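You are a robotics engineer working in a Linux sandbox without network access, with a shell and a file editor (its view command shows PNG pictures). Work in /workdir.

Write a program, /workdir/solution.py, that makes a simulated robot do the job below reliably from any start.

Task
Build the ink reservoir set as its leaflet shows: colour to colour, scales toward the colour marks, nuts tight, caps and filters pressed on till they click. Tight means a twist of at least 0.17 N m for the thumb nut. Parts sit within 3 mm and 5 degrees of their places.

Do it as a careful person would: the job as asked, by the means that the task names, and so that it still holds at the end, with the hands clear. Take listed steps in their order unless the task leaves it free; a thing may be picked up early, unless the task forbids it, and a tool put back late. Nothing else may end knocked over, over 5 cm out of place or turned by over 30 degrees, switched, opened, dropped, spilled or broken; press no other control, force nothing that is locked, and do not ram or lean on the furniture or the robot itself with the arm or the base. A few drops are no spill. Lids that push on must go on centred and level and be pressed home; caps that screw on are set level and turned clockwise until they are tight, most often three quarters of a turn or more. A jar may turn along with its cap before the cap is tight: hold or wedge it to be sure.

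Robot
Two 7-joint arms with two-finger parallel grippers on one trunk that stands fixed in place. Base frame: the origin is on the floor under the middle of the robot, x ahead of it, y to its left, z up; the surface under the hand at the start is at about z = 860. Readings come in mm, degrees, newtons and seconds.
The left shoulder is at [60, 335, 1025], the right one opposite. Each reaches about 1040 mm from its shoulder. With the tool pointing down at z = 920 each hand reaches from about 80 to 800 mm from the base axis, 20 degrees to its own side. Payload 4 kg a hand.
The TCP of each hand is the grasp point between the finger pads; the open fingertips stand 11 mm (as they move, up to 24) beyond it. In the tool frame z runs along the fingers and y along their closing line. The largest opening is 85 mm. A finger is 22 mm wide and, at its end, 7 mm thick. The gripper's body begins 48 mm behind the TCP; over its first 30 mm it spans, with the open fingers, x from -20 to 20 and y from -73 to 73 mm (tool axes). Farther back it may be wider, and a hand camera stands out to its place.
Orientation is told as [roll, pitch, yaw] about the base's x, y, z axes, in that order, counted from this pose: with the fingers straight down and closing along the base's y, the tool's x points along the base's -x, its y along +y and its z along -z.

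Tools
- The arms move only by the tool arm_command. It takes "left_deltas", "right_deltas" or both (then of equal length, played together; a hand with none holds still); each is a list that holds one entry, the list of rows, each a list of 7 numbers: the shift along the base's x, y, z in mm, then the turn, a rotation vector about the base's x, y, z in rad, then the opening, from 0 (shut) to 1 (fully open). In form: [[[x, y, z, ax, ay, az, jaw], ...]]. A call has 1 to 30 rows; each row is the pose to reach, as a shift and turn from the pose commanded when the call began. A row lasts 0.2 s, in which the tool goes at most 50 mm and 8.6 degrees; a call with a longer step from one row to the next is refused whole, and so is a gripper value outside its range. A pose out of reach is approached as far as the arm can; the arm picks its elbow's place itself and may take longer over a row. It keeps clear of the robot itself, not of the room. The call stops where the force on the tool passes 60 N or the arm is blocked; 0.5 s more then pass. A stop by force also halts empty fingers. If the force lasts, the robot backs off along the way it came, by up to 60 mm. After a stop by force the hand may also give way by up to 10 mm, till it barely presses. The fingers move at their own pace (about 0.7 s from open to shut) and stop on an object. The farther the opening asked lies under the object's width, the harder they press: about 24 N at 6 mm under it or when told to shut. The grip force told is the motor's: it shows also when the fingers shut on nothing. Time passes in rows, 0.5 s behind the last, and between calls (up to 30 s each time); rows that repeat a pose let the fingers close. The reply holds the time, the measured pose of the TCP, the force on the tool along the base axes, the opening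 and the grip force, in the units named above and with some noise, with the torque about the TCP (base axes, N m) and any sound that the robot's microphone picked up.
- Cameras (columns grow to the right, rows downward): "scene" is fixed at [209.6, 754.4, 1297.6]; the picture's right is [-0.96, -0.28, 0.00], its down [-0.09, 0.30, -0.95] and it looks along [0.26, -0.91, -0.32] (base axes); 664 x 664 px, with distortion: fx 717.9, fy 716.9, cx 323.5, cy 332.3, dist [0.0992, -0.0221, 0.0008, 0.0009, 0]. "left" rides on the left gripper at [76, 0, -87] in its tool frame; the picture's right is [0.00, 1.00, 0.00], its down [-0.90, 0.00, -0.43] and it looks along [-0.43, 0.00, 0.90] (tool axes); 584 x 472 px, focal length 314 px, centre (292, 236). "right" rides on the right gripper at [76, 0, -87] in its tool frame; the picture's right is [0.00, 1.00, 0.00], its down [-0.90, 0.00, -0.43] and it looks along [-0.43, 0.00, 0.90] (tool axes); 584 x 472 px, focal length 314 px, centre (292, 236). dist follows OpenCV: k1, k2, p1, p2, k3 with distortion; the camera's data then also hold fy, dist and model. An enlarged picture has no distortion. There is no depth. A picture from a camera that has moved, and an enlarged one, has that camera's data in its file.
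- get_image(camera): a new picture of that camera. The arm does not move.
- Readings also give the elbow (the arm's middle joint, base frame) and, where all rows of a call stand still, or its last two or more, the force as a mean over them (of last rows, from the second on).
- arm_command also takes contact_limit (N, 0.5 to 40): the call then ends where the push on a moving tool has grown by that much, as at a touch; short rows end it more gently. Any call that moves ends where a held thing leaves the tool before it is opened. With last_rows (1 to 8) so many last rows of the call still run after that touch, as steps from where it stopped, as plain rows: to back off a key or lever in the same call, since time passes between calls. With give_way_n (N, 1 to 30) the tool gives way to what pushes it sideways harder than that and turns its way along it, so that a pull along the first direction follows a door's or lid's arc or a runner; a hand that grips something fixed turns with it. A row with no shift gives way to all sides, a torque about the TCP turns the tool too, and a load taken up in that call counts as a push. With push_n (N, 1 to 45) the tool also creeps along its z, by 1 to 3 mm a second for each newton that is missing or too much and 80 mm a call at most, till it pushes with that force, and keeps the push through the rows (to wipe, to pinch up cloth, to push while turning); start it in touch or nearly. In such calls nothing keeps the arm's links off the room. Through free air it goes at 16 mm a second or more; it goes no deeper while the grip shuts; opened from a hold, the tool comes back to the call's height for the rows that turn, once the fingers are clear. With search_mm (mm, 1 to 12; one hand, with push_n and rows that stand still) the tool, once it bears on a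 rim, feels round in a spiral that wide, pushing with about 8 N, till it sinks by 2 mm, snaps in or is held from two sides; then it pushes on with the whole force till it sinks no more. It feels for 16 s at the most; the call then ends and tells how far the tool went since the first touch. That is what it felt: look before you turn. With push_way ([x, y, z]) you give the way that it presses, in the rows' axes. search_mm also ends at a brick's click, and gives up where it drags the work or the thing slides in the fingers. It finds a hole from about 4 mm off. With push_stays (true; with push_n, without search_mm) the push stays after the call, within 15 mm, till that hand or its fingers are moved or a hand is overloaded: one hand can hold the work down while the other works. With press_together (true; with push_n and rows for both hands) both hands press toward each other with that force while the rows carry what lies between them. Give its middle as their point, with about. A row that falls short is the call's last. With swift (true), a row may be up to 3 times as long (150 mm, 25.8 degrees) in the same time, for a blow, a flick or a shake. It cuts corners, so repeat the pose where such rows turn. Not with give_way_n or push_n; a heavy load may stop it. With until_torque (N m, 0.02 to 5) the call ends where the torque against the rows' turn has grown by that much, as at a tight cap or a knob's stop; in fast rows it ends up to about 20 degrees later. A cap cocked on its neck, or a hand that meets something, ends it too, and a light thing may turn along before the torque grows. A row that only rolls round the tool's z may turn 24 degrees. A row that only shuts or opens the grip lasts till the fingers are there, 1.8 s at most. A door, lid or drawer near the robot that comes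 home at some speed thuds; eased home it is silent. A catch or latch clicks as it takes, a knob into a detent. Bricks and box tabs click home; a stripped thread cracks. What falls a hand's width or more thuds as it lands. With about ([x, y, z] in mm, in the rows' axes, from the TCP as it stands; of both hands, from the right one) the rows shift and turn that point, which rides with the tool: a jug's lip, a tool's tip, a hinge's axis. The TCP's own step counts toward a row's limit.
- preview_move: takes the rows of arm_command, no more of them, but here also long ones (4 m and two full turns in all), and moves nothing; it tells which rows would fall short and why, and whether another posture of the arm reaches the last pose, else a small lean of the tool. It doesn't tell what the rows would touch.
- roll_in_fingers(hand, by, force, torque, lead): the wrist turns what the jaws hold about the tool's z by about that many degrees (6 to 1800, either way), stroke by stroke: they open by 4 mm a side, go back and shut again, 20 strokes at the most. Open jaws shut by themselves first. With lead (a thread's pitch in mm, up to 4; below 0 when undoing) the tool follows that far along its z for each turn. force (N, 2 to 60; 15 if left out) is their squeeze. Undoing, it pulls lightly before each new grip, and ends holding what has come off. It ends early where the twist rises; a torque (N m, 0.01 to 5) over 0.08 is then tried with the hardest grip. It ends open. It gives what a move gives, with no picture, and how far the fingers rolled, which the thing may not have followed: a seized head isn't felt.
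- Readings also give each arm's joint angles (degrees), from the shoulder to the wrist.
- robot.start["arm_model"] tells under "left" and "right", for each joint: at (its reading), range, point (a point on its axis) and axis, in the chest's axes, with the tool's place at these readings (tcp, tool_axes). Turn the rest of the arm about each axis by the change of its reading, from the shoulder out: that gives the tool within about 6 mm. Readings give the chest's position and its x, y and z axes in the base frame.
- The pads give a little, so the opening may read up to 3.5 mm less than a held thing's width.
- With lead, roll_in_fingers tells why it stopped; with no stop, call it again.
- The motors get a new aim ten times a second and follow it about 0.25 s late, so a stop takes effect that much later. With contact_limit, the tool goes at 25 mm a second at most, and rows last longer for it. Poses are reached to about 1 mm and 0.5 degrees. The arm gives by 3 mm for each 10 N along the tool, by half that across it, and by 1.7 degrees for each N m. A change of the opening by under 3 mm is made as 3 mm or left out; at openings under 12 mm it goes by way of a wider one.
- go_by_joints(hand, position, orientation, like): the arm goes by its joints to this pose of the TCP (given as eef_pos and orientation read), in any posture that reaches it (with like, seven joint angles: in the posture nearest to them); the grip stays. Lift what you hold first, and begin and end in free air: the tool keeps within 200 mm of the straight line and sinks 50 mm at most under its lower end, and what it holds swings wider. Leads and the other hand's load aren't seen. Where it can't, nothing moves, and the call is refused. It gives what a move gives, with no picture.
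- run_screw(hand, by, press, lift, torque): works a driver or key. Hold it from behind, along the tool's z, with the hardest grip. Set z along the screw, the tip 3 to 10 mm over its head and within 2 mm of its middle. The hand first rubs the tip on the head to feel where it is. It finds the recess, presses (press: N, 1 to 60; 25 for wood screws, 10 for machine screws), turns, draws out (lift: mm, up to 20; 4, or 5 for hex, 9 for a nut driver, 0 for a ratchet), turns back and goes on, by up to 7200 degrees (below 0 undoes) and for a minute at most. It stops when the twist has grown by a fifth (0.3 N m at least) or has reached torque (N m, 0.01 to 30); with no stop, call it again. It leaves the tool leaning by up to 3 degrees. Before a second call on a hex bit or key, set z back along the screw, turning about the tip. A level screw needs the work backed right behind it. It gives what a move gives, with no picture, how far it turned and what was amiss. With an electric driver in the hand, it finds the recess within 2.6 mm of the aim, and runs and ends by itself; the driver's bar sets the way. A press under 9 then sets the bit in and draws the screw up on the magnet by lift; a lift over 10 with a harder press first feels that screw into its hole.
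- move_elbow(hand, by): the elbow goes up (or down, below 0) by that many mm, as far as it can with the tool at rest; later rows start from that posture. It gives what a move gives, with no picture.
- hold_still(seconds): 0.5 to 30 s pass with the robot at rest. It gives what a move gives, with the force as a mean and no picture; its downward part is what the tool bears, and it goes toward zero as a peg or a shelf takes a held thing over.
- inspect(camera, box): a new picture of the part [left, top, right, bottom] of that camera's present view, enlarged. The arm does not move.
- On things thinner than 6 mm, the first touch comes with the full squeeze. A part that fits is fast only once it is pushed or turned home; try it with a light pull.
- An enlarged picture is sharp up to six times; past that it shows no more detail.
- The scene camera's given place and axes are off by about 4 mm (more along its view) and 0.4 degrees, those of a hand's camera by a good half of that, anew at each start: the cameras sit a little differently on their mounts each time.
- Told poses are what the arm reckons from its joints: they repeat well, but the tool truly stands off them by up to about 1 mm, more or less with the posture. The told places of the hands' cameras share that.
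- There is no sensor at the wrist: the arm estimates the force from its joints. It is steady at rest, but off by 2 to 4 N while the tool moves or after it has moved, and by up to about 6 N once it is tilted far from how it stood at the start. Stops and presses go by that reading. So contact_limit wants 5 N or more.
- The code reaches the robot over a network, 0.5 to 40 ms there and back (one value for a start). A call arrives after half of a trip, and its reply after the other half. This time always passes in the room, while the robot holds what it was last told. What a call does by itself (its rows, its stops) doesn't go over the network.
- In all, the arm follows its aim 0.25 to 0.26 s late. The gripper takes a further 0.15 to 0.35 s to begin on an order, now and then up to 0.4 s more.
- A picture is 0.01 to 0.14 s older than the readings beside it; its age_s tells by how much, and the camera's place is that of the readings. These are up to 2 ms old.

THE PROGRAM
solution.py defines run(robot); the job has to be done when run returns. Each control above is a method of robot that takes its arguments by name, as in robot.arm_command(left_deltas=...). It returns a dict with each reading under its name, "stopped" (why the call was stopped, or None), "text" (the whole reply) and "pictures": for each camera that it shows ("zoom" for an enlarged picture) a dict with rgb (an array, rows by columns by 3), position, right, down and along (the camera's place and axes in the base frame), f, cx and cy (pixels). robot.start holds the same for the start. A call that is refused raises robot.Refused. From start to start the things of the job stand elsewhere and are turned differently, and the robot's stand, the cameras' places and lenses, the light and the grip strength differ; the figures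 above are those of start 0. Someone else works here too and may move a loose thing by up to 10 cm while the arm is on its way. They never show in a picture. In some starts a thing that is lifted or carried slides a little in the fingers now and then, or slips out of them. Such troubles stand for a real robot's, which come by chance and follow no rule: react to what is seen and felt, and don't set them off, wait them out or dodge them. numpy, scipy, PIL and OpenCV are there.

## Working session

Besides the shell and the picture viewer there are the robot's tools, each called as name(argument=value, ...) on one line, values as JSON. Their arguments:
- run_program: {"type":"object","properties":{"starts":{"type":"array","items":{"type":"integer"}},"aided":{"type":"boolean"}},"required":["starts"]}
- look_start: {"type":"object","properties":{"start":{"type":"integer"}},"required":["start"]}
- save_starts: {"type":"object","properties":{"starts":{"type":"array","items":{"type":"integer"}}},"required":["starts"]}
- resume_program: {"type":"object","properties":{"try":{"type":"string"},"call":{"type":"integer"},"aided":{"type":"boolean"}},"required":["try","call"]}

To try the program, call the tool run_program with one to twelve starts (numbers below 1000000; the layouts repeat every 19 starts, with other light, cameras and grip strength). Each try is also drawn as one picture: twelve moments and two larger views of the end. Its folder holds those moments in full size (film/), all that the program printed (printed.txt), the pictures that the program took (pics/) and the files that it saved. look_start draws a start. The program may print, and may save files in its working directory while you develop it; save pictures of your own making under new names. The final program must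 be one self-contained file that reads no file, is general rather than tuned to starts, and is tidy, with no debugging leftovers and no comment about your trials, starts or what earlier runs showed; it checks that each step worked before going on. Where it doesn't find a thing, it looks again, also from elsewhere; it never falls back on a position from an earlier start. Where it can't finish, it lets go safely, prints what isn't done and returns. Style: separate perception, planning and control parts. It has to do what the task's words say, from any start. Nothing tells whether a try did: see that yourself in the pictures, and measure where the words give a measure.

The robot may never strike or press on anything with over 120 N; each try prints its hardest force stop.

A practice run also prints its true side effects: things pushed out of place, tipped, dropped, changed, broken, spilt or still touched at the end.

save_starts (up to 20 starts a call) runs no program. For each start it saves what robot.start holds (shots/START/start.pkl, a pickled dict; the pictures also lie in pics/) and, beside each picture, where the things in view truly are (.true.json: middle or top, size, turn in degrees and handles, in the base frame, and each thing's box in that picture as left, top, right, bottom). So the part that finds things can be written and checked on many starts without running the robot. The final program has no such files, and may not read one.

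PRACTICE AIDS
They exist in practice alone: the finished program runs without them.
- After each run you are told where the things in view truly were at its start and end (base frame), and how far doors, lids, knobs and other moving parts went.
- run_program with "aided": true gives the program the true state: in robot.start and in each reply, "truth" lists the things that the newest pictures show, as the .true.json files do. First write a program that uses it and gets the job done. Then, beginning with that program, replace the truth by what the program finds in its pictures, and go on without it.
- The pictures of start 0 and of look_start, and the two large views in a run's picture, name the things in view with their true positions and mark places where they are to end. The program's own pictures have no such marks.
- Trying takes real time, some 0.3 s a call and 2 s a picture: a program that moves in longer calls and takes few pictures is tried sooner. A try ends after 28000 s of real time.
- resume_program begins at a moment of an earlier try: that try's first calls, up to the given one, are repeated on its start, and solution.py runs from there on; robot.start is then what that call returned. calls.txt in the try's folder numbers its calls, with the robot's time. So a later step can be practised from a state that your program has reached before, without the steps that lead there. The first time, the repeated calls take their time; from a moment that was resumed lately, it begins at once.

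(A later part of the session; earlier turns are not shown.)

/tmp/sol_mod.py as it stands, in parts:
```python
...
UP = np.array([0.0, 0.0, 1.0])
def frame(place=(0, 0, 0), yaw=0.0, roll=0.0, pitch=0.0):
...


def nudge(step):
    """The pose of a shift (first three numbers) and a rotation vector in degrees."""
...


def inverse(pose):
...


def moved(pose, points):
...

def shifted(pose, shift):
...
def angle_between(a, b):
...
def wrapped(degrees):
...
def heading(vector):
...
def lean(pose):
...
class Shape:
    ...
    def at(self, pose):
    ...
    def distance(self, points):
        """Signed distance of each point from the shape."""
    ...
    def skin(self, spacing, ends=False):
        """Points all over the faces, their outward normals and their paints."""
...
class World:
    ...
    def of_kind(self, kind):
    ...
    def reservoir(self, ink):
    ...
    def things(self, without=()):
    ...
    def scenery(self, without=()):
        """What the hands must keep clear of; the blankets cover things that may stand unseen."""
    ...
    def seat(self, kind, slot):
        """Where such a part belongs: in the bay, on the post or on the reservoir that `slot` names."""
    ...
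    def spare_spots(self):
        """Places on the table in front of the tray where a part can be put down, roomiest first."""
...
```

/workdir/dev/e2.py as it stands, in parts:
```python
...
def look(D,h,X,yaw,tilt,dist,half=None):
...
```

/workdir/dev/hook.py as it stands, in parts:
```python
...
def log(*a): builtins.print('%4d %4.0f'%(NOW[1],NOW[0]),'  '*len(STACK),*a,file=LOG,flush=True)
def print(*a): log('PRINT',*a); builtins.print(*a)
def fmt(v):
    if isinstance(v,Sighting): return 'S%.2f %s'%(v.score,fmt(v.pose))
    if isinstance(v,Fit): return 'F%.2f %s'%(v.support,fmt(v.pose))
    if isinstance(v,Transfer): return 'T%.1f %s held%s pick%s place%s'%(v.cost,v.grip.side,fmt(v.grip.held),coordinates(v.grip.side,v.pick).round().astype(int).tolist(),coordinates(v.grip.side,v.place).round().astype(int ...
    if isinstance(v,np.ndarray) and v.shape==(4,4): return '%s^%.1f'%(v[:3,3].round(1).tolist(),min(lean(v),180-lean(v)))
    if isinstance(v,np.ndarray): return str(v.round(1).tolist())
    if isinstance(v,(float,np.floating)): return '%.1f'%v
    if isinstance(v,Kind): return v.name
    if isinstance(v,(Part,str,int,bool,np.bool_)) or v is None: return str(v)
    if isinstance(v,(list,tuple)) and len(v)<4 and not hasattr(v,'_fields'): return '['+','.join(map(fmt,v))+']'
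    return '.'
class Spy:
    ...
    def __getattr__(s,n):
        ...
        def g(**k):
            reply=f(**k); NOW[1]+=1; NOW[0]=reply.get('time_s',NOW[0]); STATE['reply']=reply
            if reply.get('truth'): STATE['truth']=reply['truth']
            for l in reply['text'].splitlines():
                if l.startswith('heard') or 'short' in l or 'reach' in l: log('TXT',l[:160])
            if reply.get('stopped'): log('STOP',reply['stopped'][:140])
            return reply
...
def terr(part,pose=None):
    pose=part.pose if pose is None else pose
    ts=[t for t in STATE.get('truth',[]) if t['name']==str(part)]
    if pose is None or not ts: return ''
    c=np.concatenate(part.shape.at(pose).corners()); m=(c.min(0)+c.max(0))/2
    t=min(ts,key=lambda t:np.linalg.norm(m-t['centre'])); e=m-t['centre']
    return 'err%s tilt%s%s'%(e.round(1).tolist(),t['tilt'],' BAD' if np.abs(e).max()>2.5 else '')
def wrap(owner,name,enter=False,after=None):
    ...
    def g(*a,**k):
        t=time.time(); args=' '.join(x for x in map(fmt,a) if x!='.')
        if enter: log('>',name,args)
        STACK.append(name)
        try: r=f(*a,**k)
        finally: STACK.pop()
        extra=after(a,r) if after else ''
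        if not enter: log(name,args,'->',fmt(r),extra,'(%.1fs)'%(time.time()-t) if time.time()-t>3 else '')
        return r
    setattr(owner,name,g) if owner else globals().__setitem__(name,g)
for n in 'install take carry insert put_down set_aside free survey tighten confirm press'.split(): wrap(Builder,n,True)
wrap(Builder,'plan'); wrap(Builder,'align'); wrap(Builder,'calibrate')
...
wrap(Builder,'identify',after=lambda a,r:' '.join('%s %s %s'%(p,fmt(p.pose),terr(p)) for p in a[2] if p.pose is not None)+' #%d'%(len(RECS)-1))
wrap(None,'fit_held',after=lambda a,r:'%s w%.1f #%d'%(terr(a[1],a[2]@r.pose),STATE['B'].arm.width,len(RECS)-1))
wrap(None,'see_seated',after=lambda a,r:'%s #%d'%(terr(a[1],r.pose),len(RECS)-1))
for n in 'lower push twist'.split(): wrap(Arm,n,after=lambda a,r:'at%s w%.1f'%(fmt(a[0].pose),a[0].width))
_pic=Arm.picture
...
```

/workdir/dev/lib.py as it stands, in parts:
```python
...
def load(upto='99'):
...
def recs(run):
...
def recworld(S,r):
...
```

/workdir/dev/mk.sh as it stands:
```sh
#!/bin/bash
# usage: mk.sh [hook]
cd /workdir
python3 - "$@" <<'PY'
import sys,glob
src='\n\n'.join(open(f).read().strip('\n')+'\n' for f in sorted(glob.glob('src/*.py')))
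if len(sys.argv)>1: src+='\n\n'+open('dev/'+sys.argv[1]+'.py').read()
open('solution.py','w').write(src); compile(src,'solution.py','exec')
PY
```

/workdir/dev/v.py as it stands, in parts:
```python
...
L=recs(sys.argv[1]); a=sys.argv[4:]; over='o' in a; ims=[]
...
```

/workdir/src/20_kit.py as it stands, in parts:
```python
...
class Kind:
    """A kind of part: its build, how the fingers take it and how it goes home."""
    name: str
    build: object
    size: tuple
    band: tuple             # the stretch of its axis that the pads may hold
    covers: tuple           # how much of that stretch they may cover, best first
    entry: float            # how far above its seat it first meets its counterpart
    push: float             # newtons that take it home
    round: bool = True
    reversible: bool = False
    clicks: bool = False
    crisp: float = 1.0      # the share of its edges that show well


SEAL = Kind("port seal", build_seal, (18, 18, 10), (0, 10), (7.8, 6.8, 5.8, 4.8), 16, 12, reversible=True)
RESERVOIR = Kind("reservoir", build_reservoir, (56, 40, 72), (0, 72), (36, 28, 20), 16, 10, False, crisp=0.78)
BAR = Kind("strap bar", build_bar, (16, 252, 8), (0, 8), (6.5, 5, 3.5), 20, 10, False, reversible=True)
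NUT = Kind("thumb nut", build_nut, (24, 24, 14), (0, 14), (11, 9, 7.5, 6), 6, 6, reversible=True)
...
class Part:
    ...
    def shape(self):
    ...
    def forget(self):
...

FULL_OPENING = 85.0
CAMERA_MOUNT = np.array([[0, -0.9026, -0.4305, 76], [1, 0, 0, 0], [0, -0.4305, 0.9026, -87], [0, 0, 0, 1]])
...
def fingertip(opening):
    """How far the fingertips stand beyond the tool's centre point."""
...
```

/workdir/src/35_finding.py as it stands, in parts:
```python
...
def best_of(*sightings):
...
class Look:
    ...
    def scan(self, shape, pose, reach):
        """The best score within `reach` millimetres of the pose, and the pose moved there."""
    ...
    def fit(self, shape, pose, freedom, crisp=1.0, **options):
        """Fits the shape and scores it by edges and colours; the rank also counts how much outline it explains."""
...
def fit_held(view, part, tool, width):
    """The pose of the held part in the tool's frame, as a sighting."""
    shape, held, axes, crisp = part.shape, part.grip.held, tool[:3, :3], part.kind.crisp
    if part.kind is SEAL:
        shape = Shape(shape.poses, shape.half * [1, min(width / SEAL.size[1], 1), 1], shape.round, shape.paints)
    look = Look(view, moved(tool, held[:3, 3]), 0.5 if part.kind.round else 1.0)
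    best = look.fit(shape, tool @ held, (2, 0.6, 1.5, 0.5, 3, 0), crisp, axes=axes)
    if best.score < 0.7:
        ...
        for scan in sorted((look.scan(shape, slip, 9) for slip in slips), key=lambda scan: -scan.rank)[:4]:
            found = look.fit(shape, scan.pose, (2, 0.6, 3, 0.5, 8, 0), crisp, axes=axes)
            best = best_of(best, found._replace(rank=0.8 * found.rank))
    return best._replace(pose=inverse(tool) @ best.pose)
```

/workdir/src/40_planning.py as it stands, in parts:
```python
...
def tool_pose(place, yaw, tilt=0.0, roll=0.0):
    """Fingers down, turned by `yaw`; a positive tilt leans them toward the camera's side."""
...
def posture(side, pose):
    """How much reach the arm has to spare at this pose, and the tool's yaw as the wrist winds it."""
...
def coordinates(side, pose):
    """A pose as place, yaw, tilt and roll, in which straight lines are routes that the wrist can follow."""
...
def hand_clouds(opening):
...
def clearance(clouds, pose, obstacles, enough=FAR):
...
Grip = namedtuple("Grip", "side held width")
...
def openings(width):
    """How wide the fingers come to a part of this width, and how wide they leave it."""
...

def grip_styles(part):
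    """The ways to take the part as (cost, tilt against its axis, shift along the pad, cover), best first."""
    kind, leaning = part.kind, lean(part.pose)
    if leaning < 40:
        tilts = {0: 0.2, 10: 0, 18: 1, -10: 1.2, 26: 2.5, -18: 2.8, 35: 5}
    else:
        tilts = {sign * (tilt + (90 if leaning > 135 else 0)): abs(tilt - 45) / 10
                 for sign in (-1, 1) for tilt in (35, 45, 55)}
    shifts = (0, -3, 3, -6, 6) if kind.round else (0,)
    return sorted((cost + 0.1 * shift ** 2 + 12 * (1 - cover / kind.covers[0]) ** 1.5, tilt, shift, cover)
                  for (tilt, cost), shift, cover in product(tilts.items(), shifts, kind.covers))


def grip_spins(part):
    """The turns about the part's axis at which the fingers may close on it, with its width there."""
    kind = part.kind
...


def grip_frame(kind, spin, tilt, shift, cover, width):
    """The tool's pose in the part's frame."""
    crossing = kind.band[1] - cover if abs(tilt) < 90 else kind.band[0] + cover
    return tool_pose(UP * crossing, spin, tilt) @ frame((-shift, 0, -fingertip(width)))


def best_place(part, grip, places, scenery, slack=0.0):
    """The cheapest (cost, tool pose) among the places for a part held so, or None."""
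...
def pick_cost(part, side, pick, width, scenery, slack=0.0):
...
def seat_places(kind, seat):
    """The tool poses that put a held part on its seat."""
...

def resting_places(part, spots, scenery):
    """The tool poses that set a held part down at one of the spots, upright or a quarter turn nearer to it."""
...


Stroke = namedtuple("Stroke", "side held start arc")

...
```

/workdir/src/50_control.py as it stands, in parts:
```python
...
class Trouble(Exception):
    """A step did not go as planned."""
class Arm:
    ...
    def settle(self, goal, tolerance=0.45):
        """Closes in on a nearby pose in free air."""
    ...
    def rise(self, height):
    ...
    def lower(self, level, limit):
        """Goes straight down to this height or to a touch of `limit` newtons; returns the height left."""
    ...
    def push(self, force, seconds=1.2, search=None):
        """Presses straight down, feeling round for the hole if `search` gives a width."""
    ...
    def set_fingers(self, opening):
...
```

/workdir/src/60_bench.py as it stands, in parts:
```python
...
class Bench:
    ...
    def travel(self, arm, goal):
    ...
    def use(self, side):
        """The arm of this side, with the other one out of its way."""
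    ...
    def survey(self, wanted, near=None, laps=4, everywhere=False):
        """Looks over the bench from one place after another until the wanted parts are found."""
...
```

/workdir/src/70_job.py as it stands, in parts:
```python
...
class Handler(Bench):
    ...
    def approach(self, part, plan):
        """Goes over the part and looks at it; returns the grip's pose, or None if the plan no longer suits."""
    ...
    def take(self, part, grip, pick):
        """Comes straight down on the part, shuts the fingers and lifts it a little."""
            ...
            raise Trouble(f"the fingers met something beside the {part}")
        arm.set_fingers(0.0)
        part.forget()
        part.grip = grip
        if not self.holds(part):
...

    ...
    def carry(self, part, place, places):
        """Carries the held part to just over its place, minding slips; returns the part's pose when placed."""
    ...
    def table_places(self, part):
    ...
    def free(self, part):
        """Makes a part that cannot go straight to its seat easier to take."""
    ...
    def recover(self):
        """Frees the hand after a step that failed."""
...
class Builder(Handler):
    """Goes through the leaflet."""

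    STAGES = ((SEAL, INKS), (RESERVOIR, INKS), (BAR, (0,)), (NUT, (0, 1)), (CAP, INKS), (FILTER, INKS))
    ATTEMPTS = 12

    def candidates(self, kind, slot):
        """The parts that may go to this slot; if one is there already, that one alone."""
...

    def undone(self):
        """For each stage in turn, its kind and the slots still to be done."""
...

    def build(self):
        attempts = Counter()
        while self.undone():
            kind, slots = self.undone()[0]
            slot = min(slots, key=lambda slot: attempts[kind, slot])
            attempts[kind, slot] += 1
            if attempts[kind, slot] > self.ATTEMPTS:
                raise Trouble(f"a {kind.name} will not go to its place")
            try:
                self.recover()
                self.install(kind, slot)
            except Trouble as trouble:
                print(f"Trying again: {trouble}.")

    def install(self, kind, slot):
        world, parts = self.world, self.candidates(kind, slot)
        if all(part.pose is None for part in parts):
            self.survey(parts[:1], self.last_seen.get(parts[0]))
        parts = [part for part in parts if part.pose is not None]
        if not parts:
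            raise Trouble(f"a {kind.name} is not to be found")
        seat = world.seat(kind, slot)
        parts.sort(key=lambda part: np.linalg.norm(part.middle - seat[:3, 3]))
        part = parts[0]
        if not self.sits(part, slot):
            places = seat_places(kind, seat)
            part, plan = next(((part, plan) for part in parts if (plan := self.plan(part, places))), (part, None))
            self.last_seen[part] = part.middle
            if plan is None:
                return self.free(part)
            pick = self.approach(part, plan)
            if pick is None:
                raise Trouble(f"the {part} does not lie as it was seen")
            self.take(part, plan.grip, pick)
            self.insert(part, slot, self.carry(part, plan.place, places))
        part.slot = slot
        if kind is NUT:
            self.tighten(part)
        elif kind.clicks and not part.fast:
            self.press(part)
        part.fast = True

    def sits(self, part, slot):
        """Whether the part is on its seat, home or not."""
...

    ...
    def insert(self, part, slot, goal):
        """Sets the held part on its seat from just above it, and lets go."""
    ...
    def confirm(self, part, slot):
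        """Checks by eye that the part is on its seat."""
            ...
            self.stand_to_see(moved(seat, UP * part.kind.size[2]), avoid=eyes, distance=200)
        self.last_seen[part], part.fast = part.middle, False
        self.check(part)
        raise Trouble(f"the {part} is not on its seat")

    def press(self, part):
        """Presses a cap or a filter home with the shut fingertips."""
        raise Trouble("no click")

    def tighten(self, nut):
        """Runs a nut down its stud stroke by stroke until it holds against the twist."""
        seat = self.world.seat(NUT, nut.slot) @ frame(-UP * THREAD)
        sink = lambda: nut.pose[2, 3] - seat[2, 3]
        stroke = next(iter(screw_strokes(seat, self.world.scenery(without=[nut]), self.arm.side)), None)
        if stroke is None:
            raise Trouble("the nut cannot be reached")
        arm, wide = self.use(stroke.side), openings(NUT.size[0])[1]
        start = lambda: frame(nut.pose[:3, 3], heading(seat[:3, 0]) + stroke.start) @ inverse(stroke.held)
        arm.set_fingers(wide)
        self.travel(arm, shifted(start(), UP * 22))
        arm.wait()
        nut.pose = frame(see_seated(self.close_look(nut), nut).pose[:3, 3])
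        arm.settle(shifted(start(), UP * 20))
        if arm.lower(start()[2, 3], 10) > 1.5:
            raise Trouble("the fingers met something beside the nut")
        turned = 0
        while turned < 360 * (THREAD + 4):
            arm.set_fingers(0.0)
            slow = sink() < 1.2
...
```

```bash
cd /workdir; python3 - <<'EOF'
s=open('src/35_finding.py').read()
s=s.replace('''            found = look.fit(shape, scan.pose, (2, 0.6, 3, 0.5, 8, 0), crisp, axes=axes)
            best = best_of(best, found._replace(rank=0.8 * found.rank))
    return best._replace(pose=inverse(tool) @ best.pose)
''','''            found = look.fit(shape, scan.pose, (2, 0.6, 3, 8 if part.kind is SEAL else 0.5, 8, 0), crisp, axes=axes)
            best = best_of(best, found._replace(rank=0.8 * found.rank))
    pose = inverse(tool) @ best.pose
    deeper = pose[2, 3] - held[2, 3]
    if abs(deeper) < 1.5:       # too little to be told from the blur, so slide it back along the line of sight
        sight = pose[:3, 3] - CAMERA_MOUNT[:3, 3]
        pose = shifted(pose, -sight * deeper / sight[2])
    return best._replace(pose=pose)
''')
open('src/35_finding.py','w').write(s)
EOF
cat > /tmp/t.py <<'EOF'
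import sys,time; sys.path.insert(0,'/workdir/dev')
from lib import *
S=load(); L=recs(18); W=recworld(S,L[-1]); p=W.reservoir('black'); print(p.pose.round(2))
sc=W.scenery([p])
for c,tilt,shift,cover in S.grip_styles(p):
  for side in S.SIDES:
    for spin,width in S.grip_spins(p):
        tk=S.grip_frame(p.kind,spin,tilt,shift,cover,width); pick=p.pose@tk
        if S.angle_between(pick[:3,2],-S.UP)>60 or abs(pick[2,1])>.4: continue
        g=S.Grip(side,S.inverse(tk),width)
        b=S.best_place(p,g,S.resting_places(p,W.spare_spots(),sc),sc); b2=S.best_place(p,g,S.seat_places(p.kind,W.seat(p.kind,'black')),sc)
        print(side,tilt,cover,spin,S.coordinates(side,pick).round(),round(S.posture(side,pick).spare),S.pick_cost(p,side,pick,width,sc),b and round(b[0],1),b2 and round(b2[0],1))
EOF
python3 /tmp/t.py
```

```text
[[ 1.0000e+00  0.0000e+00 -2.0000e-02  3.1028e+02]
 [ 2.0000e-02  0.0000e+00  1.0000e+00  1.1963e+02]
 [ 0.0000e+00 -1.0000e+00  0.0000e+00  8.7954e+02]
 [ 0.0000e+00  0.0000e+00  0.0000e+00  1.0000e+00]]
left -45 36 90 [309. 170. 894.  91.  45.  -0.] -15 None 0.3 None
right -45 36 90 [ 309.  170.  894. -269.   45.   -0.] -52 None 0.3 None
left 45 36 270 [309. 170. 894. 271. -45.   0.] -15 None 0.6 None
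right 45 36 270 [309. 170. 894. -89. -45.   0.] -52 None 0.3 None
left -55 36 90 [309. 167. 896.  91.  35.   0.] -5 None 1.7 None
right -55 36 90 [ 309.  167.  896. -269.   35.    0.] -31 None 0.5 None
left -35 36 90 [309. 172. 891.  91.  55.  -0.] -17 None 0.0 None
right -35 36 90 [ 309.  172.  891. -269.   55.   -0.] -73 None 0.0 None
left 35 36 270 [309. 172. 891. 271. -55.   0.] -17 None 0.4 None
right 35 36 270 [309. 172. 891. -89. -55.   0.] -73 None 0.0 None
left 55 36 270 [309. 167. 896. 271. -35.   0.] -5 None 1.7 None
right 55 36 270 [309. 167. 896. -89. -35.   0.] -31 None 0.7 None
left -45 28 90 [309. 178. 894.  91.  45.  -0.] -14 None 0.5 None
right -45 28 90 [ 309.  178.  894. -269.   45.   -0.] -52 None 0.1 None
left 45 28 270 [309. 178. 894. 271. -45.   0.] -14 None 0.5 None
right 45 28 270 [309. 178. 894. -89. -45.   0.] -52 None 0.1 None
left -55 28 90 [309. 175. 896.  91.  35.   0.] -5 None 1.7 None
right -55 28 90 [ 309.  175.  896. -269.   35.    0.] -40 None 0.5 None
left -35 28 90 [309. 180. 891.  91.  55.  -0.] -14 None 0.0 None
right -35 28 90 [ 309.  180.  891. -269.   55.   -0.] -81 None 0.0 None
left 35 28 270 [309. 180. 891. 271. -55.   0.] -14 None 0.3 None
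right 35 28 270 [309. 180. 891. -89. -55.   0.] -81 None 0.0 None
left 55 28 270 [309. 175. 896. 271. -35.   0.] -5 None 1.7 None
right 55 28 270 [309. 175. 896. -89. -35.   0.] -40 None 0.7 None
left -45 20 90 [309. 186. 894.  91.  45.  -0.] -12 None 0.7 None
right -45 20 90 [ 309.  186.  894. -269.   45.   -0.] -57 None 0.0 None
left 45 20 270 [309. 186. 894. 271. -45.   0.] -12 None 0.7 None
right 45 20 270 [309. 186. 894. -89. -45.   0.] -57 None 0.0 None
left -55 20 90 [309. 183. 896.  91.  35.   0.] -4 None 1.7 None
right -55 20 90 [ 309.  183.  896. -269.   35.    0.] -39 None 0.5 None
left -35 20 90 [309. 188. 891.  91.  55.  -0.] -11 None 0.0 None
right -35 20 90 [ 309.  188.  891. -269.   55.   -0.] -88 None 0.0 None
left 35 20 270 [309. 188. 891. 271. -55.   0.] -11 None 0.3 None
right 35 20 270 [309. 188. 891. -89. -55.   0.] -88 None 0.0 None
left 55 20 270 [309. 183. 896. 271. -35.   0.] -4 None 1.7 None
right 55 20 270 [309. 183. 896. -89. -35.   0.] -39 None 0.5 None
```

```bash
cd /workdir; python3 - <<'EOF'
s=open('src/40_planning.py').read()
a=s.index("def grip_styles("); b=s.index("def grip_spins(")
s=s[:a]+'''def grip_styles(part):
    """The ways to take the part as (cost, tilt against its axis, shift along the pad, cover), best first."""
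    kind, leaning = part.kind, lean(part.pose)
    if leaning < 40:
        tilts = {0: 0.2, 10: 0, 18: 1, -10: 1.2, 26: 2.5, -18: 2.8, 35: 5}
    else:
        costs = {135: 0, 125: 1, 145: 1, 180: 6} if leaning > 135 else {45: 0, 35: 1, 55: 1, 90: 6}
        tilts = {sign * tilt: cost for tilt, cost in costs.items() for sign in (-1, 1)}
    shifts = (0, -3, 3, -6, 6) if kind.round else (0,)
    return sorted((cost + 0.1 * shift ** 2 + 12 * (1 - cover / kind.covers[0]) ** 1.5, tilt, shift, cover)
                  for (tilt, cost), shift, cover in product(tilts.items(), shifts, kind.covers))


'''+s[b:]
s=s.replace('''    return tool_pose(UP * crossing, spin, tilt) @ frame((-shift, 0, -fingertip(width)))''','''    beyond = 0.28 * min(kind.size[:2]) if abs(tilt) == 90 else 0
    return tool_pose(UP * crossing, spin, tilt) @ frame((-shift, 0, beyond - fingertip(width)))''')
a=s.index("def resting_places("); b=s.index("Stroke = namedtuple")
s=s[:a]+'''def can_be_righted(pose):
    """Whether some arm could take a part that lies so at the slant needed to turn it up."""
    way = heading(pose[:3, 2]) if lean(pose) < 135 else 90
    return any(posture(side, tool_pose(pose[:3, 3] + UP * lift, way + back, 45 if back else -45)).spare > 15
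               for side in SIDES for back in (0, 180) for lift in (40,))


def resting_places(part, spots, scenery):
    """The tool poses that set a held part down at one of the spots, as near to upright as the grip allows."""
    def places(grip):
        closing = grip.held[1, :3]
        for quarters in (0, 1, -1, 2):
            turned = nudge(np.r_[0, 0, 0, 90 * quarters * np.round(closing)])
            if angle_between((turned @ inverse(grip.held))[:3, 2], -UP) < 62:
                break
        corners = np.concatenate(part.shape.at(turned).corners())
        foot = np.r_[corners[:, :2].mean(0), corners[:, 2].min()]
        for (rank, spot), spin in product(enumerate(spots), range(0, 360, 30)):
            resting = spot @ frame(yaw=spin) @ frame(-foot) @ turned
            pose = resting @ inverse(grip.held)
            gap = max(1.8 - clearance(hand_clouds(int(grip.width)), pose, scenery.ground, 2), 0)
            roomy = scenery.things.distance(moved(resting, part.shape.skin(10, ends=True)[0])).min() > 12
            if gap < 6 and roomy and (not quarters or can_be_righted(resting)):
                unturned = abs(wrapped(spin)) / 45 if part.kind is BAR else 0
                yield 0.5 * rank + gap + unturned, shifted(pose, UP * gap)
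    return places


def pressing_grips(kind):
    """Grips of no width, which put the shut fingertips on the middle of a part's top."""
    for side, tilt in product(SIDES, (0, 10, -10, 20, -20)):
        on_top = tool_pose(UP * kind.size[2], 0, tilt) @ frame((-11 * np.sign(tilt), 0, -fingertip(0)))
        yield abs(tilt) / 3, Grip(side, inverse(on_top), 0)


'''+s[b:]
s=s.replace('''    return any(posture(side, tool_pose(pose[:3, 3] + UP * lift, way + back, 45 if back else -45)).spare > 15
               for side in SIDES for back in (0, 180) for lift in (40,))''','''    grips = [tool_pose(pose[:3, 3] + 40 * UP, way + back, tilt) for back, tilt in ((0, -45), (180, 45))]
    return any(posture(side, grip).spare > 15 for side in SIDES for grip in grips)''')
open('src/40_planning.py','w').write(s)

s=open('src/70_job.py').read()
a=s.index("    def build(self):"); b=s.index("    def sits(")
s=s[:a]+'''    def build(self):
        while self.undone():
            kind, slots = self.undone()[0]
            self.attempts[kind] += 1
            if self.attempts[kind] > self.ATTEMPTS:
                raise Trouble(f"a {kind.name} will not go to its place")
            try:
                self.recover()
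                self.advance(kind, slots)
            except Trouble as trouble:
                print(f"Trying again: {trouble}.")

    def choose(self, kind, slots):
        """The part and slot to do next, with the transfer if there is one."""
        def pairs():
            return [(part, slot) for slot in slots for part in self.candidates(kind, slot) if part.pose is not None]

        if not pairs():
            wanted = self.candidates(kind, slots[0])[0]
            self.survey([wanted], self.last_seen.get(wanted))
        if not pairs():
            raise Trouble(f"a {kind.name} is not to be found")
        for part, slot in pairs():
            if self.sits(part, slot):
                return part, slot, None
        options = []
        for part, slot in sorted(pairs(), key=lambda pair: self.attempts[pair[0]]):
            if all(part is not tried for _, tried, _, _ in options):
                plan = self.plan(part, seat_places(kind, self.world.seat(kind, slot)))
                options.append(((plan.cost if plan else 1e3) + 3 * self.attempts[part], part, slot, plan))
                if options[-1][0] < (6 if kind.round else 1.5):
                    break
        return min(options, key=lambda option: option[0])[1:]

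    def advance(self, kind, slots):
        """Fits one more part of this kind, or clears the way for that."""
        part, slot, plan = self.choose(kind, slots)
        self.attempts[part] += 1
        self.last_seen[part] = part.middle
        if not self.sits(part, slot):
            if plan is None:
                return self.free(part)
            pick = self.approach(part, plan)
            if pick is None:
                return
            self.take(part, plan.grip, pick)
            self.insert(part, slot, self.carry(part, plan.place, seat_places(kind, self.world.seat(kind, slot))))
        part.slot = slot
        if kind is NUT:
            self.tighten(part)
        elif kind.clicks and not part.fast:
            self.press(part)
        part.fast = True

'''+s[b:]
s=s.replace('''    ATTEMPTS = 12
''','''    ATTEMPTS = 30

    def __init__(self, robot):
        super().__init__(robot)
        self.attempts = Counter()
''')
a=s.index("    def press(self"); b=s.index("    def tighten(")
s=s[:a]+'''    def press(self, part):
        """Presses a cap or a filter home with the shut fingertips."""
        scenery, options = self.world.scenery(without=[part]), []
        for cost, grip in pressing_grips(part.kind):
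            choice = best_place(part, grip, seat_places(part.kind, part.pose), scenery)
            options += [(cost + choice[0] + (grip.side != self.arm.side), grip.side, choice[1])] if choice else []
        if not options:
            raise Trouble(f"the {part} cannot be pressed")
        _, side, pose = min(options, key=lambda option: option[0])
        arm = self.use(side)
        arm.set_fingers(0.0)
        self.travel(arm, shifted(pose, UP * 15))
        arm.settle(shifted(pose, UP * 8))
        touched = arm.lower(pose[2, 3] - 4, 8) > 0.5
        if touched:
            arm.push(FIRM_PUSH, 3)
        arm.rise(25)
        arm.set_fingers(openings(part.kind.size[0])[0])
        self.confirm(part, part.slot)
        if not touched:
            raise Trouble(f"the fingertips missed the {part}")

'''+s[b:]
s=s.replace("        arm.set_fingers(0.0)\n        part.forget()\n        part.grip = grip","        arm.set_fingers(part.kind.squeeze)\n        part.forget()\n        part.grip = grip")
s=s.replace('''        self.last_seen[part], part.fast = part.middle, False
''','''        self.last_seen[part], part.slot, part.fast = part.middle, None, False
''')
open('src/70_job.py','w').write(s)
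s=open('src/20_kit.py').read()
s=s.replace("    crisp: float = 1.0 ","    squeeze: float = 0.0    # the opening asked of the fingers that hold it\n    crisp: float = 1.0 ")
s=s.replace("16, 12, reversible=True)","16, 12, reversible=True, squeeze=16.0)")
s=s.replace("FULL_OPENING = 85.0","FIRM_PUSH = 30.0\nFULL_OPENING = 85.0")
open('src/20_kit.py','w').write(s)
s=open('dev/hook.py').read()
s=s.replace("'install take carry insert put_down","'advance put_down").replace(" confirm press'"," press'")
s=s.replace("if reply.get('stopped'): log('STOP',reply['stopped'][:140])","if reply.get('stopped') and 'changed by as much' not in reply['stopped']: log('STOP',reply['stopped'].split('; the comm')[0][:140])")
s=s.replace("'at%s w%.1f'%(fmt(a[0].pose),a[0].width))","'at%s w%.1f F%s T%s'%(fmt(a[0].pose),a[0].width,STATE['reply'][a[0].side+'_wrist_force'][2],STATE['reply'][a[0].side+'_ft_torque'][2]))")
s=s.replace("    if isinstance(v,Kind)","    if isinstance(v,str): return v[:50]\n    if isinstance(v,Kind)")
s=s.replace("a[2]@r.pose),STATE","a[2]@r.pose),STATE").replace("' '.join(x for x in map(fmt,a) if x!='.')","' '.join(x for x in map(fmt,a[:2] if name in('fit_held','identify') else a) if x!='.')")
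s=s.replace("np.abs(e).max()>2.5","np.abs(e).max()>3.2")
open('dev/hook.py','w').write(s)
EOF
dev/mk.sh hook; cat > /tmp/t.py <<'EOF'
import sys,time; sys.path.insert(0,'/workdir/dev')
from lib import *
S=load(); L=recs(18); W=recworld(S,L[-1]); p=W.reservoir('black')
B=mkbuilder(S,W)
for it in range(3):
    v=B.plan(p,S.seat_places(p.kind,W.seat(p.kind,'black')))
    if v: print('direct'); break
    v=B.plan(p,B.table_places(p)); print(v.cost,v.grip.side,S.coordinates(v.grip.side,v.pick).round(),S.coordinates(v.grip.side,v.place).round()); p.pose=v.place@v.grip.held; print(S.lean(p.pose))
p=W.of_kind(S.CAP)[0]; p.pose=S.frame((378,-20,874),pitch=180); W.reservoir('black').pose=W.seat(S.RESERVOIR,'black')
for it in range(3):
    t=time.time();v=B.plan(p,S.seat_places(p.kind,W.seat(p.kind,'black'))); print(time.time()-t)
    if v: print('direct',v.cost,S.coordinates(v.grip.side,v.pick).round(),S.coordinates(v.grip.side,v.place).round()); break
    v=B.plan(p,B.table_places(p)); print(v.cost,v.grip.side,S.coordinates(v.grip.side,v.pick).round(),S.coordinates(v.grip.side,v.place).round()); p.pose=v.place@v.grip.held; print(S.lean(p.pose),p.middle,time.time()-t)
EOF
cat >> dev/lib.py <<'EOF'
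def mkbuilder(S,W):
    class A: pass
    B=S.Builder.__new__(S.Builder); B.world=W; B.arms={}; B.attempts=S.Counter(); B.last_seen={}
    for s in S.SIDES:
        a=A(); a.side=s; a.pose=S.tool_pose((360,470*S.SIDES[s],1100),100*S.SIDES[s]); B.arms[s]=a; B.arm=a
    return B
EOF
python3 /tmp/t.py
```

```text
6.095505645725492 right [ 309.  156.  889. -269.    0.   -0.] [ 323.    8.  888. -240.    0.    0.]
90.00052264154769
1.594140320943351 right [316.  20. 894. -60. -45.  -0.] [304. 117. 910. -90.  45.   0.]
0.0005460781893316798
direct
3.319572687149048
5.516287884640821 right [ 370.   -7.  887. -240.   45.    0.] [ 312.   27.  887. -240.  -45.    0.]
90.0005226415477 [302.03281119  44.24364918 871.59571825] 5.915592670440674
4.420862674713135
direct 11.549511830105489 [293.  60. 888. -60. -35.   0.] [587.   9. 968. -90.  55.   0.]
```

```bash
cd /workdir; python3 - <<'EOF'
s=open('src/70_job.py').read()
s=s.replace('''                plan = self.plan(part, seat_places(kind, self.world.seat(kind, slot)))
''','''                places = seat_places(kind, self.world.seat(kind, slot))
                plan = self.plan(part, places) if lean(part.pose) < 40 else None
''')
open('src/70_job.py','w').write(s)
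EOF
dev/mk.sh hook; cat > dev/lg.sh <<'EOF'
#!/bin/bash
# lg.sh run [from [to]] : condensed log
f=$(ls -d /workdir/runs/$(printf %03d $1)_*)/log.txt
awk -v a=${2:-0} -v b=${3:-99999} '($1>=a && $1<=b) || $1 !~ /^[0-9]+$/' $f | grep -Ev "(identify|check|fit_held|see_seated) .*->" --color=never > /tmp/_a; 
awk -v a=${2:-0} -v b=${3:-99999} '($1>=a && $1<=b) || $1 !~ /^[0-9]+$/' $f | awk '!/(identify|check|fit_held|see_seated|align|calibrate) / || /BAD|S0\.[0-4]|False None/' | sed -E 's/^ *([0-9]+) +[0-9]+ +/\1 /; s/held\[[^]]*\]\^//; s/\.0([],^ ])/\1/g; s/, /,/g' | cut -c1-170
EOF
chmod +x dev/lg.sh
```

```text
(no output)
```

run_program(starts=[0], aided=true)

```text
start 0: the program ran to its end; ended at 1505 s after 778 calls; force stops 0; side effects: none; picture: runs/019_start0/film.png
truly, at the start (base frame, mm): port seal middle [402.0, 18.0, 865.0], turned -92.0 degrees; black reservoir middle [633.0, 133.0, 910.0], turned 165.0 degrees; port seal middle [411.0, -75.0, 868.0], turned -106.0 degrees; blue reservoir middle [459.0, 139.0, 910.0], turned 26.0 degrees; port seal middle [532.0, -47.0, 871.0], turned -104.0 degrees; pink reservoir middle [616.0, 215.0, 910.0], turned -88.0 degrees; port seal middle [505.0, -266.0, 871.0], turned -104.0 degrees; yellow reservoir middle [536.0, 199.0, 910.0], turned 31.0 degrees; strap bar middle [461.0, -50.0, 878.0], turned -90.0 degrees; thumb nut middle [690.0, -313.0, 867.0], turned -104.0 degrees; thumb nut middle [688.0, -263.0, 867.0], turned -62.0 degrees; black filler cap middle [637.0, -291.0, 873.0], turned 162.0 degrees; blue filler cap middle [508.0, -181.0, 873.0], turned -35.0 degrees; pink filler cap middle [572.0, -299.0, 873.0], turned 170.0 degrees; yellow filler cap middle [442.0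, -320.0, 873.0], turned -103.0 degrees; black vent filter middle [411.0, -182.0, 870.0], turned -23.0 degrees
truly, at the end (base frame, mm): black reservoir middle [355.0, 39.0, 904.0], turned -89.0 degrees; blue reservoir middle [604.0, -25.0, 915.0], turned -90.0 degrees; port seal middle [604.0, 25.0, 876.0], turned -103.0 degrees; strap bar middle [461.0, -50.0, 878.0], turned -90.0 degrees; blue filler cap middle [508.0, -181.0, 873.0], turned -35.0 degrees; yellow filler cap middle [442.0, -320.0, 873.0], turned -103.0 degrees; black vent filter middle [411.0, -182.0, 870.0], turned -23.0 degrees; pink vent filter middle [520.0, -105.0, 876.0], turned -138.0 degrees; folded teal t-shirt middle [561.0, -494.0, 891.0], turned -89.0 degrees; teal t-shirt middle [558.0, 380.0, 882.0], its own corners (two of the hem, then the upper outer ends) [[507.0, 357.0, 863.0], [562.0, 386.0, 862.0], [590.0, 318.0, 861.0], [514.0, 495.0, 861.0]], the middle of its top edge [603.0, 415.0, 862.0], 22% lying open; folded teal t-shirt middle [571.0, -490.0, 870.0], turned -91.0 degrees
Trying again: the right arm was stopped: stopped in row 2 (right hand): the held thing left the tool; the commanded pose is now the measured one.
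Trying again: the right arm refused a move: row 1 steps farther than a row can; nothing moved.
Trying again: the right arm refused a move: row 1 steps farther than a row can; nothing moved.
Trying again: the right arm refused a move: row 1 steps farther than a row can; nothing moved.
Trying again: the right arm refused a move: row 1 steps farther than a row can; nothing moved.
Trying again: the right arm refused a move: row 1 steps farther than a row can; nothing moved.
Trying again: the right arm refused a move: row 1 steps farther than a row can; nothing moved.
Trying again: the right arm refused a move: row 1 steps farther than a row can; nothing moved.
Trying again: the right arm refused a move: row 1 steps farther than a row can; nothing moved.
Trying again: the right arm refused a move: row 1 steps farther than a row can; nothing moved.
Trying again: the right arm refused a move: row 1 steps farther than a row can; nothing moved.
Trying again: the right arm refused a move: row 1 steps farther than a row can; nothing moved.
Trying again: the right arm refused a move: row 1 steps farther than a row can; nothing moved.
Trying again: the right arm refused a move: row 1 steps farther than a row can; nothing moved.
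Trying again: the right arm refused a move: row 1 steps farther than a row can; nothing moved.
Trying again: the right arm refused a move: row 1 steps farther than a row can; nothing moved.
Trying again: the right arm refused a move: row 1 steps farther than a row can; nothing moved.
Trying again: the right arm refused a move: row 1 steps farther than a row can; nothing moved.
Trying again: the right arm refused a move: row 1 steps farther than a row can; nothing moved.
Trying again: the right arm refused a move: row 1 steps farther than a row can; nothing moved.
Trying again: the right arm refused a move: row 1 steps farther than a row can; nothing moved.
Trying again: the right arm refused a move: row 1 steps farther than a row can; nothing moved.
Giving up: a reservoir will not go to its place.
Not done: 1 x reservoir.
Not done: 1 x strap bar.
Not done: 2 x thumb nut.
Not done: 4 x filler cap.
Not done: 4 x vent filter.
```

```bash
cd /workdir; dev/lg.sh 19 | head -150
```

```text
34 > survey 
71 identify [668.6,134.3,905.9] -> None black reservoir [621.9,173,893.8]^90 err[8.4,7.6,-16.4] tilt0 BAD #39 (4.5s)
90 check black reservoir -> False [621.9,173,893.8]^90 n1 err[8.4,7.6,-16.4] tilt0 BAD #53 (8.0s)
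121 > advance port seal
121 plan port seal -> T4 right 0 pick[402,19,887,-180,0,0] place[604,26,898,-270,0,0]  
132 lower 887.4 10 -> -0.4 at[400.5,18.7,887]^0.1 w27.3 F1.4 T-0.21 
133 STOP stopped in row 1 (right hand): the held thing left the tool
134 STOP stopped in row 2 (right hand): the held thing left the tool
134 PRINT Trying again: the right arm was stopped: stopped in row 2 (right hand): the held thing left the tool; the commanded pose is now the measured one.
134 > put_down port seal
137 fit_held port seal -> S0.02 [-14.4,4.3,20.7]^31.7 err[-36.8,28,39] tilt0 BAD w15.5 #83 
139 fit_held port seal -> S0.05 [11.2,6.5,30]^31.8 err[-56.7,28.7,22.3] tilt0 BAD w15.5 #84 
140 lower 886.9 6 -> -0.2 at[354.3,40,886.7]^0 w15.5 F0.6 T-0.18 
144 check port seal -> False None n0  #85 
144 > advance port seal
144 plan port seal -> T8.1 right 10 pick[399,-74,889,-180,30,0] place[604,22,900,-90,10,0]  (5.7s)
144 plan port seal -> T3.7 right 0 pick[504,-265,893,-270,0,0] place[604,26,898,-270,0,0]  
158 lower 893.4 10 -> 0.1 at[504.2,-263.9,893.5]^0.1 w25.7 F1.7 T-0.22 
170 lower 897.9 10 -> 0.8 at[603.9,27.2,898.7]^0.2 w17.7 F2.3 T-0.07 
174 > advance port seal [blue,pink,yellow]
174 plan port seal -> T8.1 right 10 pick[399,-74,889,-180,30,0] place[604,-19,900,-270,10,0]  (4.6s)
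174 plan port seal -> T3.8 right 0 pick[532,-46,893,-225,0,0] place[604,-23,898,-270,0,0]  
184 lower 893.4 10 -> 0.3 at[530.9,-45.4,893.7]^0.2 w26.4 F0.4 T-0.2 
196 lower 898 10 -> 0.6 at[604.6,-22.7,898.6]^0.6 w17.7 F0.6 T-0.11 
200 > advance port seal [pink,yellow]
200 plan port seal -> T8.1 right 10 pick[399,-74,889,-180,30,0] place[604,-69,900,-270,10,0]  (5.6s)
211 lower 888.5 10 -> -0.4 at[399,-73.3,888.1]^29.8 w26.4 F0.4 T0.02 
212 STOP stopped in row 1 (right hand): the held thing left the tool
230 lower 897.5 10 -> 1.3 at[603.6,-78.1,898.8]^9.8 w17.1 F5.1 T0 
234 > advance port seal [yellow]
234 plan port seal -> T4 right 0 pick[402,19,887,-180,0,0] place[603,-124,898,-90,0,0]  
244 lower 887.5 10 -> -0 at[402.1,19.2,887.5]^0.2 w26 F0.2 T-0.07 
254 lower 896.4 10 -> 1.6 at[603.9,-124.2,898]^0.3 w17.7 F3.3 T-0.08 
258 > advance reservoir
258 plan black reservoir -> None  
258 plan blue reservoir -> T0.4 right 10 pick[455,138,921,-154,10,0] place[604,-20,927,-270,10,0]  
269 lower 921.4 10 -> -0.2 at[455.6,138.4,921.2]^10 w67.3 F0.9 T-0.02 
279 lower 926.4 10 -> 0.5 at[604,-20.5,926.9]^9.3 w56.1 F1.1 T-0.05 
283 > advance reservoir [black,pink,yellow]
283 plan black reservoir -> None  
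283 plan pink reservoir -> T1.8 left 10 pick[615,220,929,92,10,0] place[604,-70,935,90,10,0]  
283 plan yellow reservoir -> T1.2 right 10 pick[532,198,921,-150,10,0] place[604,-120,927,-270,10,0]  
295 lower 921.4 10 -> -0.5 at[532,198.6,920.9]^10 w67.9 F1.1 T-0.01 
307 lower 926.2 10 -> 0.8 at[603.7,-118.9,927]^9.3 w56.1 F1.6 T0.03 
311 > advance reservoir [black,pink]
311 plan black reservoir -> None  
311 plan pink reservoir -> T2.1 left 10 pick[615,220,922,92,10,0] place[603,-70,927,90,10,0]  
324 lower 921.5 10 -> 0.5 at[616,220.2,922]^9.7 w67.3 F-0.7 T-0.08 
338 lower 929 10 -> 0.5 at[603.9,-69.4,929.5]^10.4 w56.1 F-0.6 T-0.01 
342 > advance reservoir [black]
342 plan black reservoir -> None  
342 > free black reservoir
342 > set_aside black reservoir
342 plan black reservoir -> T0.3 left 10 pick[633,137,924,76,10,0] place[350,41,918,180,10,0]  
353 lower 923.8 10 -> 0.1 at[633.4,138.6,923.9]^10.1 w50.8 F-0.1 T0.1 
354 > put_down black reservoir [349.9,41.1,917.7]^10.0
362 fit_held black reservoir -> S0.48 [-7.6,0.1,62.8]^9.7 err[-1.5,0.5,0.2] tilt2 w40 #153 
363 lower 922.2 6 -> 2.3 at[351,39.5,924.5]^9.7 w40 F-1.2 T0.02 
367 check black reservoir -> False None n0  #154 (3.8s)
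367 > advance reservoir [black]
367 > survey [black reservoir] [632.5,133.4,901.5]
378 plan black reservoir -> T0 left 10 pick[353,43,916,92,10,0] place[603,30,927,90,10,0]  
384 check black reservoir -> False None n0  #158 (7.6s)
386 > advance reservoir [black]
386 > survey [black reservoir] [353.1,39.5,895.6]
454 plan black reservoir -> T0.5 left 10 pick[355,42,916,90,10,0] place[603,30,927,90,10,0]  
460 check black reservoir -> False None n0  #199 (6.1s)
462 > advance reservoir [black]
462 > survey [black reservoir] [354.5,38.3,895.6]
525 plan black reservoir -> T0.5 left 10 pick[355,42,916,90,10,0] place[603,30,927,90,10,0]  
531 check black reservoir -> False None n0  #236 (7.5s)
533 > advance reservoir [black]
533 > survey [black reservoir] [354.6,38.4,895.6]
592 plan black reservoir -> T0.5 left 10 pick[354,44,914,90,10,0] place[603,30,927,90,10,0]  
599 check black reservoir -> False None n0  #272 (7.0s)
601 > advance reservoir [black]
601 > survey [black reservoir] [354.4,40.8,894.3]
666 plan black reservoir -> T0.5 left 10 pick[354,42,916,90,10,0] place[603,30,927,90,10,0]  
672 check black reservoir -> False None n0  #311 (7.2s)
674 > advance reservoir [black]
674 > survey [black reservoir] [354.4,38.2,895.6]
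736 TXT right hand out of reach,approached as far as the arm can: row 9 (row 9: joint 1 at its end (1 is at the shoulder); short by 4 mm and 6 degrees)
736 PRINT Trying again: the right arm refused a move: row 1 steps farther than a row can; nothing moved.
736 > advance reservoir [black]
736 > survey [black reservoir] [354.4,38.2,895.6]
737 TXT right hand out of reach,approached as far as the arm can: row 1 (row 1: joint 1 at its end (1 is at the shoulder); short by 1 mm and 6 degrees)
737 PRINT Trying again: the right arm refused a move: row 1 steps farther than a row can; nothing moved.
737 > advance reservoir [black]
737 > survey [black reservoir] [354.4,38.2,895.6]
738 TXT right hand out of reach,approached as far as the arm can: row 1 (row 1: joint 1 at its end (1 is at the shoulder); short by 1 mm and 6 degrees)
738 PRINT Trying again: the right arm refused a move: row 1 steps farther than a row can; nothing moved.
738 > advance reservoir [black]
738 > survey [black reservoir] [354.4,38.2,895.6]
739 TXT right hand out of reach,approached as far as the arm can: row 1 (row 1: joint 1 at its end (1 is at the shoulder); short by 1 mm and 6 degrees)
739 PRINT Trying again: the right arm refused a move: row 1 steps farther than a row can; nothing moved.
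739 > advance reservoir [black]
739 > survey [black reservoir] [354.4,38.2,895.6]
740 TXT right hand out of reach,approached as far as the arm can: row 1 (row 1: joint 1 at its end (1 is at the shoulder); short by 1 mm and 6 degrees)
740 PRINT Trying again: the right arm refused a move: row 1 steps farther than a row can; nothing moved.
740 > advance reservoir [black]
740 > survey [black reservoir] [354.4,38.2,895.6]
741 TXT right hand out of reach,approached as far as the arm can: row 1 (row 1: joint 1 at its end (1 is at the shoulder); short by 1 mm and 6 degrees)
741 PRINT Trying again: the right arm refused a move: row 1 steps farther than a row can; nothing moved.
741 > advance reservoir [black]
741 > survey [black reservoir] [354.4,38.2,895.6]
742 TXT right hand out of reach,approached as far as the arm can: row 1 (row 1: joint 1 at its end (1 is at the shoulder); short by 2 mm and 5 degrees)
742 PRINT Trying again: the right arm refused a move: row 1 steps farther than a row can; nothing moved.
742 > advance reservoir [black]
742 > survey [black reservoir] [354.4,38.2,895.6]
743 TXT right hand out of reach,approached as far as the arm can: row 1 (row 1: joint 1 at its end (1 is at the shoulder); short by 1 mm and 6 degrees)
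743 PRINT Trying again: the right arm refused a move: row 1 steps farther than a row can; nothing moved.
743 > advance reservoir [black]
743 > survey [black reservoir] [354.4,38.2,895.6]
744 TXT right hand out of reach,approached as far as the arm can: row 1 (row 1: joint 1 at its end (1 is at the shoulder); short by 1 mm and 6 degrees)
744 PRINT Trying again: the right arm refused a move: row 1 steps farther than a row can; nothing moved.
744 > advance reservoir [black]
744 > survey [black reservoir] [354.4,38.2,895.6]
745 TXT right hand out of reach,approached as far as the arm can: row 1 (row 1: joint 1 at its end (1 is at the shoulder); short by 1 mm and 6 degrees)
745 PRINT Trying again: the right arm refused a move: row 1 steps farther than a row can; nothing moved.
745 > advance reservoir [black]
745 > survey [black reservoir] [354.4,38.2,895.6]
746 TXT right hand out of reach,approached as far as the arm can: row 1 (row 1: joint 1 at its end (1 is at the shoulder); short by 1 mm and 6 degrees)
746 PRINT Trying again: the right arm refused a move: row 1 steps farther than a row can; nothing moved.
746 > advance reservoir [black]
746 > survey [black reservoir] [354.4,38.2,895.6]
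747 TXT right hand out of reach,approached as far as the arm can: row 1 (row 1: joint 1 at its end (1 is at the shoulder); short by 1 mm and 6 degrees)
747 PRINT Trying again: the right arm refused a move: row 1 steps farther than a row can; nothing moved.
747 > advance reservoir [black]
747 > survey [black reservoir] [354.4,38.2,895.6]
748 TXT right hand out of reach,approached as far as the arm can: row 1 (row 1: joint 1 at its end (1 is at the shoulder); short by 1 mm and 5 degrees)
748 PRINT Trying again: the right arm refused a move: row 1 steps farther than a row can; nothing moved.
748 > advance reservoir [black]
748 > survey [black reservoir] [354.4,38.2,895.6]
749 TXT right hand out of reach,approached as far as the arm can: row 1 (row 1: joint 1 at its end (1 is at the shoulder); short by 2 mm and 6 degrees)
749 PRINT Trying again: the right arm refused a move: row 1 steps farther than a row can; nothing moved.
749 > advance reservoir [black]
749 > survey [black reservoir] [354.4,38.2,895.6]
750 TXT right hand out of reach,approached as far as the arm can: row 1 (row 1: joint 1 at its end (1 is at the shoulder); short by 2 mm and 6 degrees)
750 PRINT Trying again: the right arm refused a move: row 1 steps farther than a row can; nothing moved.
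750 > advance reservoir [black]
750 > survey [black reservoir] [354.4,38.2,895.6]
751 TXT right hand out of reach,approached as far as the arm can: row 1 (row 1: joint 1 at its end (1 is at the shoulder); short by 2 mm and 6 degrees)
751 PRINT Trying again: the right arm refused a move: row 1 steps farther than a row can; nothing moved.
751 > advance reservoir [black]
751 > survey [black reservoir] [354.4,38.2,895.6]
752 TXT right hand out of reach,approached as far as the arm can: row 1 (row 1: joint 1 at its end (1 is at the shoulder); short by 2 mm and 6 degrees)
752 PRINT Trying again: the right arm refused a move: row 1 steps farther than a row can; nothing moved.
752 > advance reservoir [black]
752 > survey [black reservoir] [354.4,38.2,895.6]
753 TXT right hand out of reach,approached as far as the arm can: row 1 (row 1: joint 1 at its end (1 is at the shoulder); short by 2 mm and 6 degrees)
```

```bash
cd /workdir; cat > /tmp/t.py <<'EOF'
import sys,time; sys.path.insert(0,'/workdir/dev')
from lib import *
S=load(); L=recs(19)
for r in L[-3:]: print(r['side'],S.coordinates(r['side'],r['tool']).round())
st=pickle.load(open('shots/0/start.pkl','rb'))
for s in ('left','right'): print([(j['at'],j['range']) for j in st['arm_model'][s]['joints']] if 'joints' in st['arm_model'][s] else st['arm_model'][s])
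EOF
python3 /tmp/t.py; grep -n "^ *73[3-7]" runs/019_start0/calls.txt | cut -c1-200; python3 dev/v.py 19 4 .55 o 39 53 153 154 158 199 236 157
```

```text
right [ 345.    4. 1061. -285.  -20.   -0.]
right [ 345.    4. 1061. -285.  -20.   -0.]
right [ 345.    4. 1061. -285.  -20.   -0.]
{'at': [-0.05, 16.51, -35.3, 75.55, 9.4, 90.81, 145.99], 'range': [[-175.0, 175.0], [-126.0, 126.0], [-175.0, 175.0], [2.0, 145.0], [-175.0, 175.0], [-117.0, 117.0], [-175.0, 175.0]], 'point': [[60.0, 330.0, -128.4], [60.0, 335.4, 0.0], [119.8, 341.8, 201.7], [176.0, 336.6, 404.5], [345.3, 214.9, 408.6], [433.0, 155.6, 410.1], [432.9, 155.3, 242.7]], 'axis': [[0.0, 0.0, -1.0], [-0.0009, 1.0, 0.0], [0.2841, 0.0002, 0.9588], [0.5534, 0.8166, -0.1642], [0.8291, -0.5589, 0.0147], [0.559, 0.8292, -0.001], [0.0, -0.0012, -1.0]], 'slides': [False, False, False, False, False, False, False], 'tcp': [432.9, 155.1, 100.6], 'tool_axes': [[-1.0, -0.0004, 0.0], [-0.0004, 1.0, -0.0012], [0.0, -0.0012, -1.0]]}
{'at': [-22.11, 14.79, -56.23, 78.03, 12.3, 93.51, 147.49], 'range': [[-175.0, 175.0], [-126.0, 126.0], [-175.0, 175.0], [2.0, 145.0], [-175.0, 175.0], [-117.0, 117.0], [-175.0, 175.0]], 'point': [[60.0, -330.0, -128.4], [58.0, -335.0, 0.0], [105.3, -361.1, 203.4], [151.6, -376.1, 408.2], [323.8, -259.2, 422.4], [412.9, -202.4, 429.0], [412.9, -202.2, 261.5]], 'axis': [[0.0, 0.0, 1.0], [0.3764, 0.9265, 0.0], [-0.2364, 0.0961, -0.9669], [-0.5355, 0.8175, 0.2121], [-0.8422, -0.5356, -0.0618], [-0.5366, 0.8438, -0.0004], [-0.0008, 0.0, 1.0]], 'slides': [False, False, False, False, False, False, False], 'tcp': [413.0, -202.2, 119.5], 'tool_axes': [[-1.0, 0.0009, -0.0008], [0.0009, 1.0, 0.0], [0.0008, 0.0, -1.0]]}
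733:733 1469.5 s inspect
734:734 1473.3 s inspect
735:735 1476.2 s inspect
736:736 1482.1 s arm_command
737:737 1483.0 s arm_command
```

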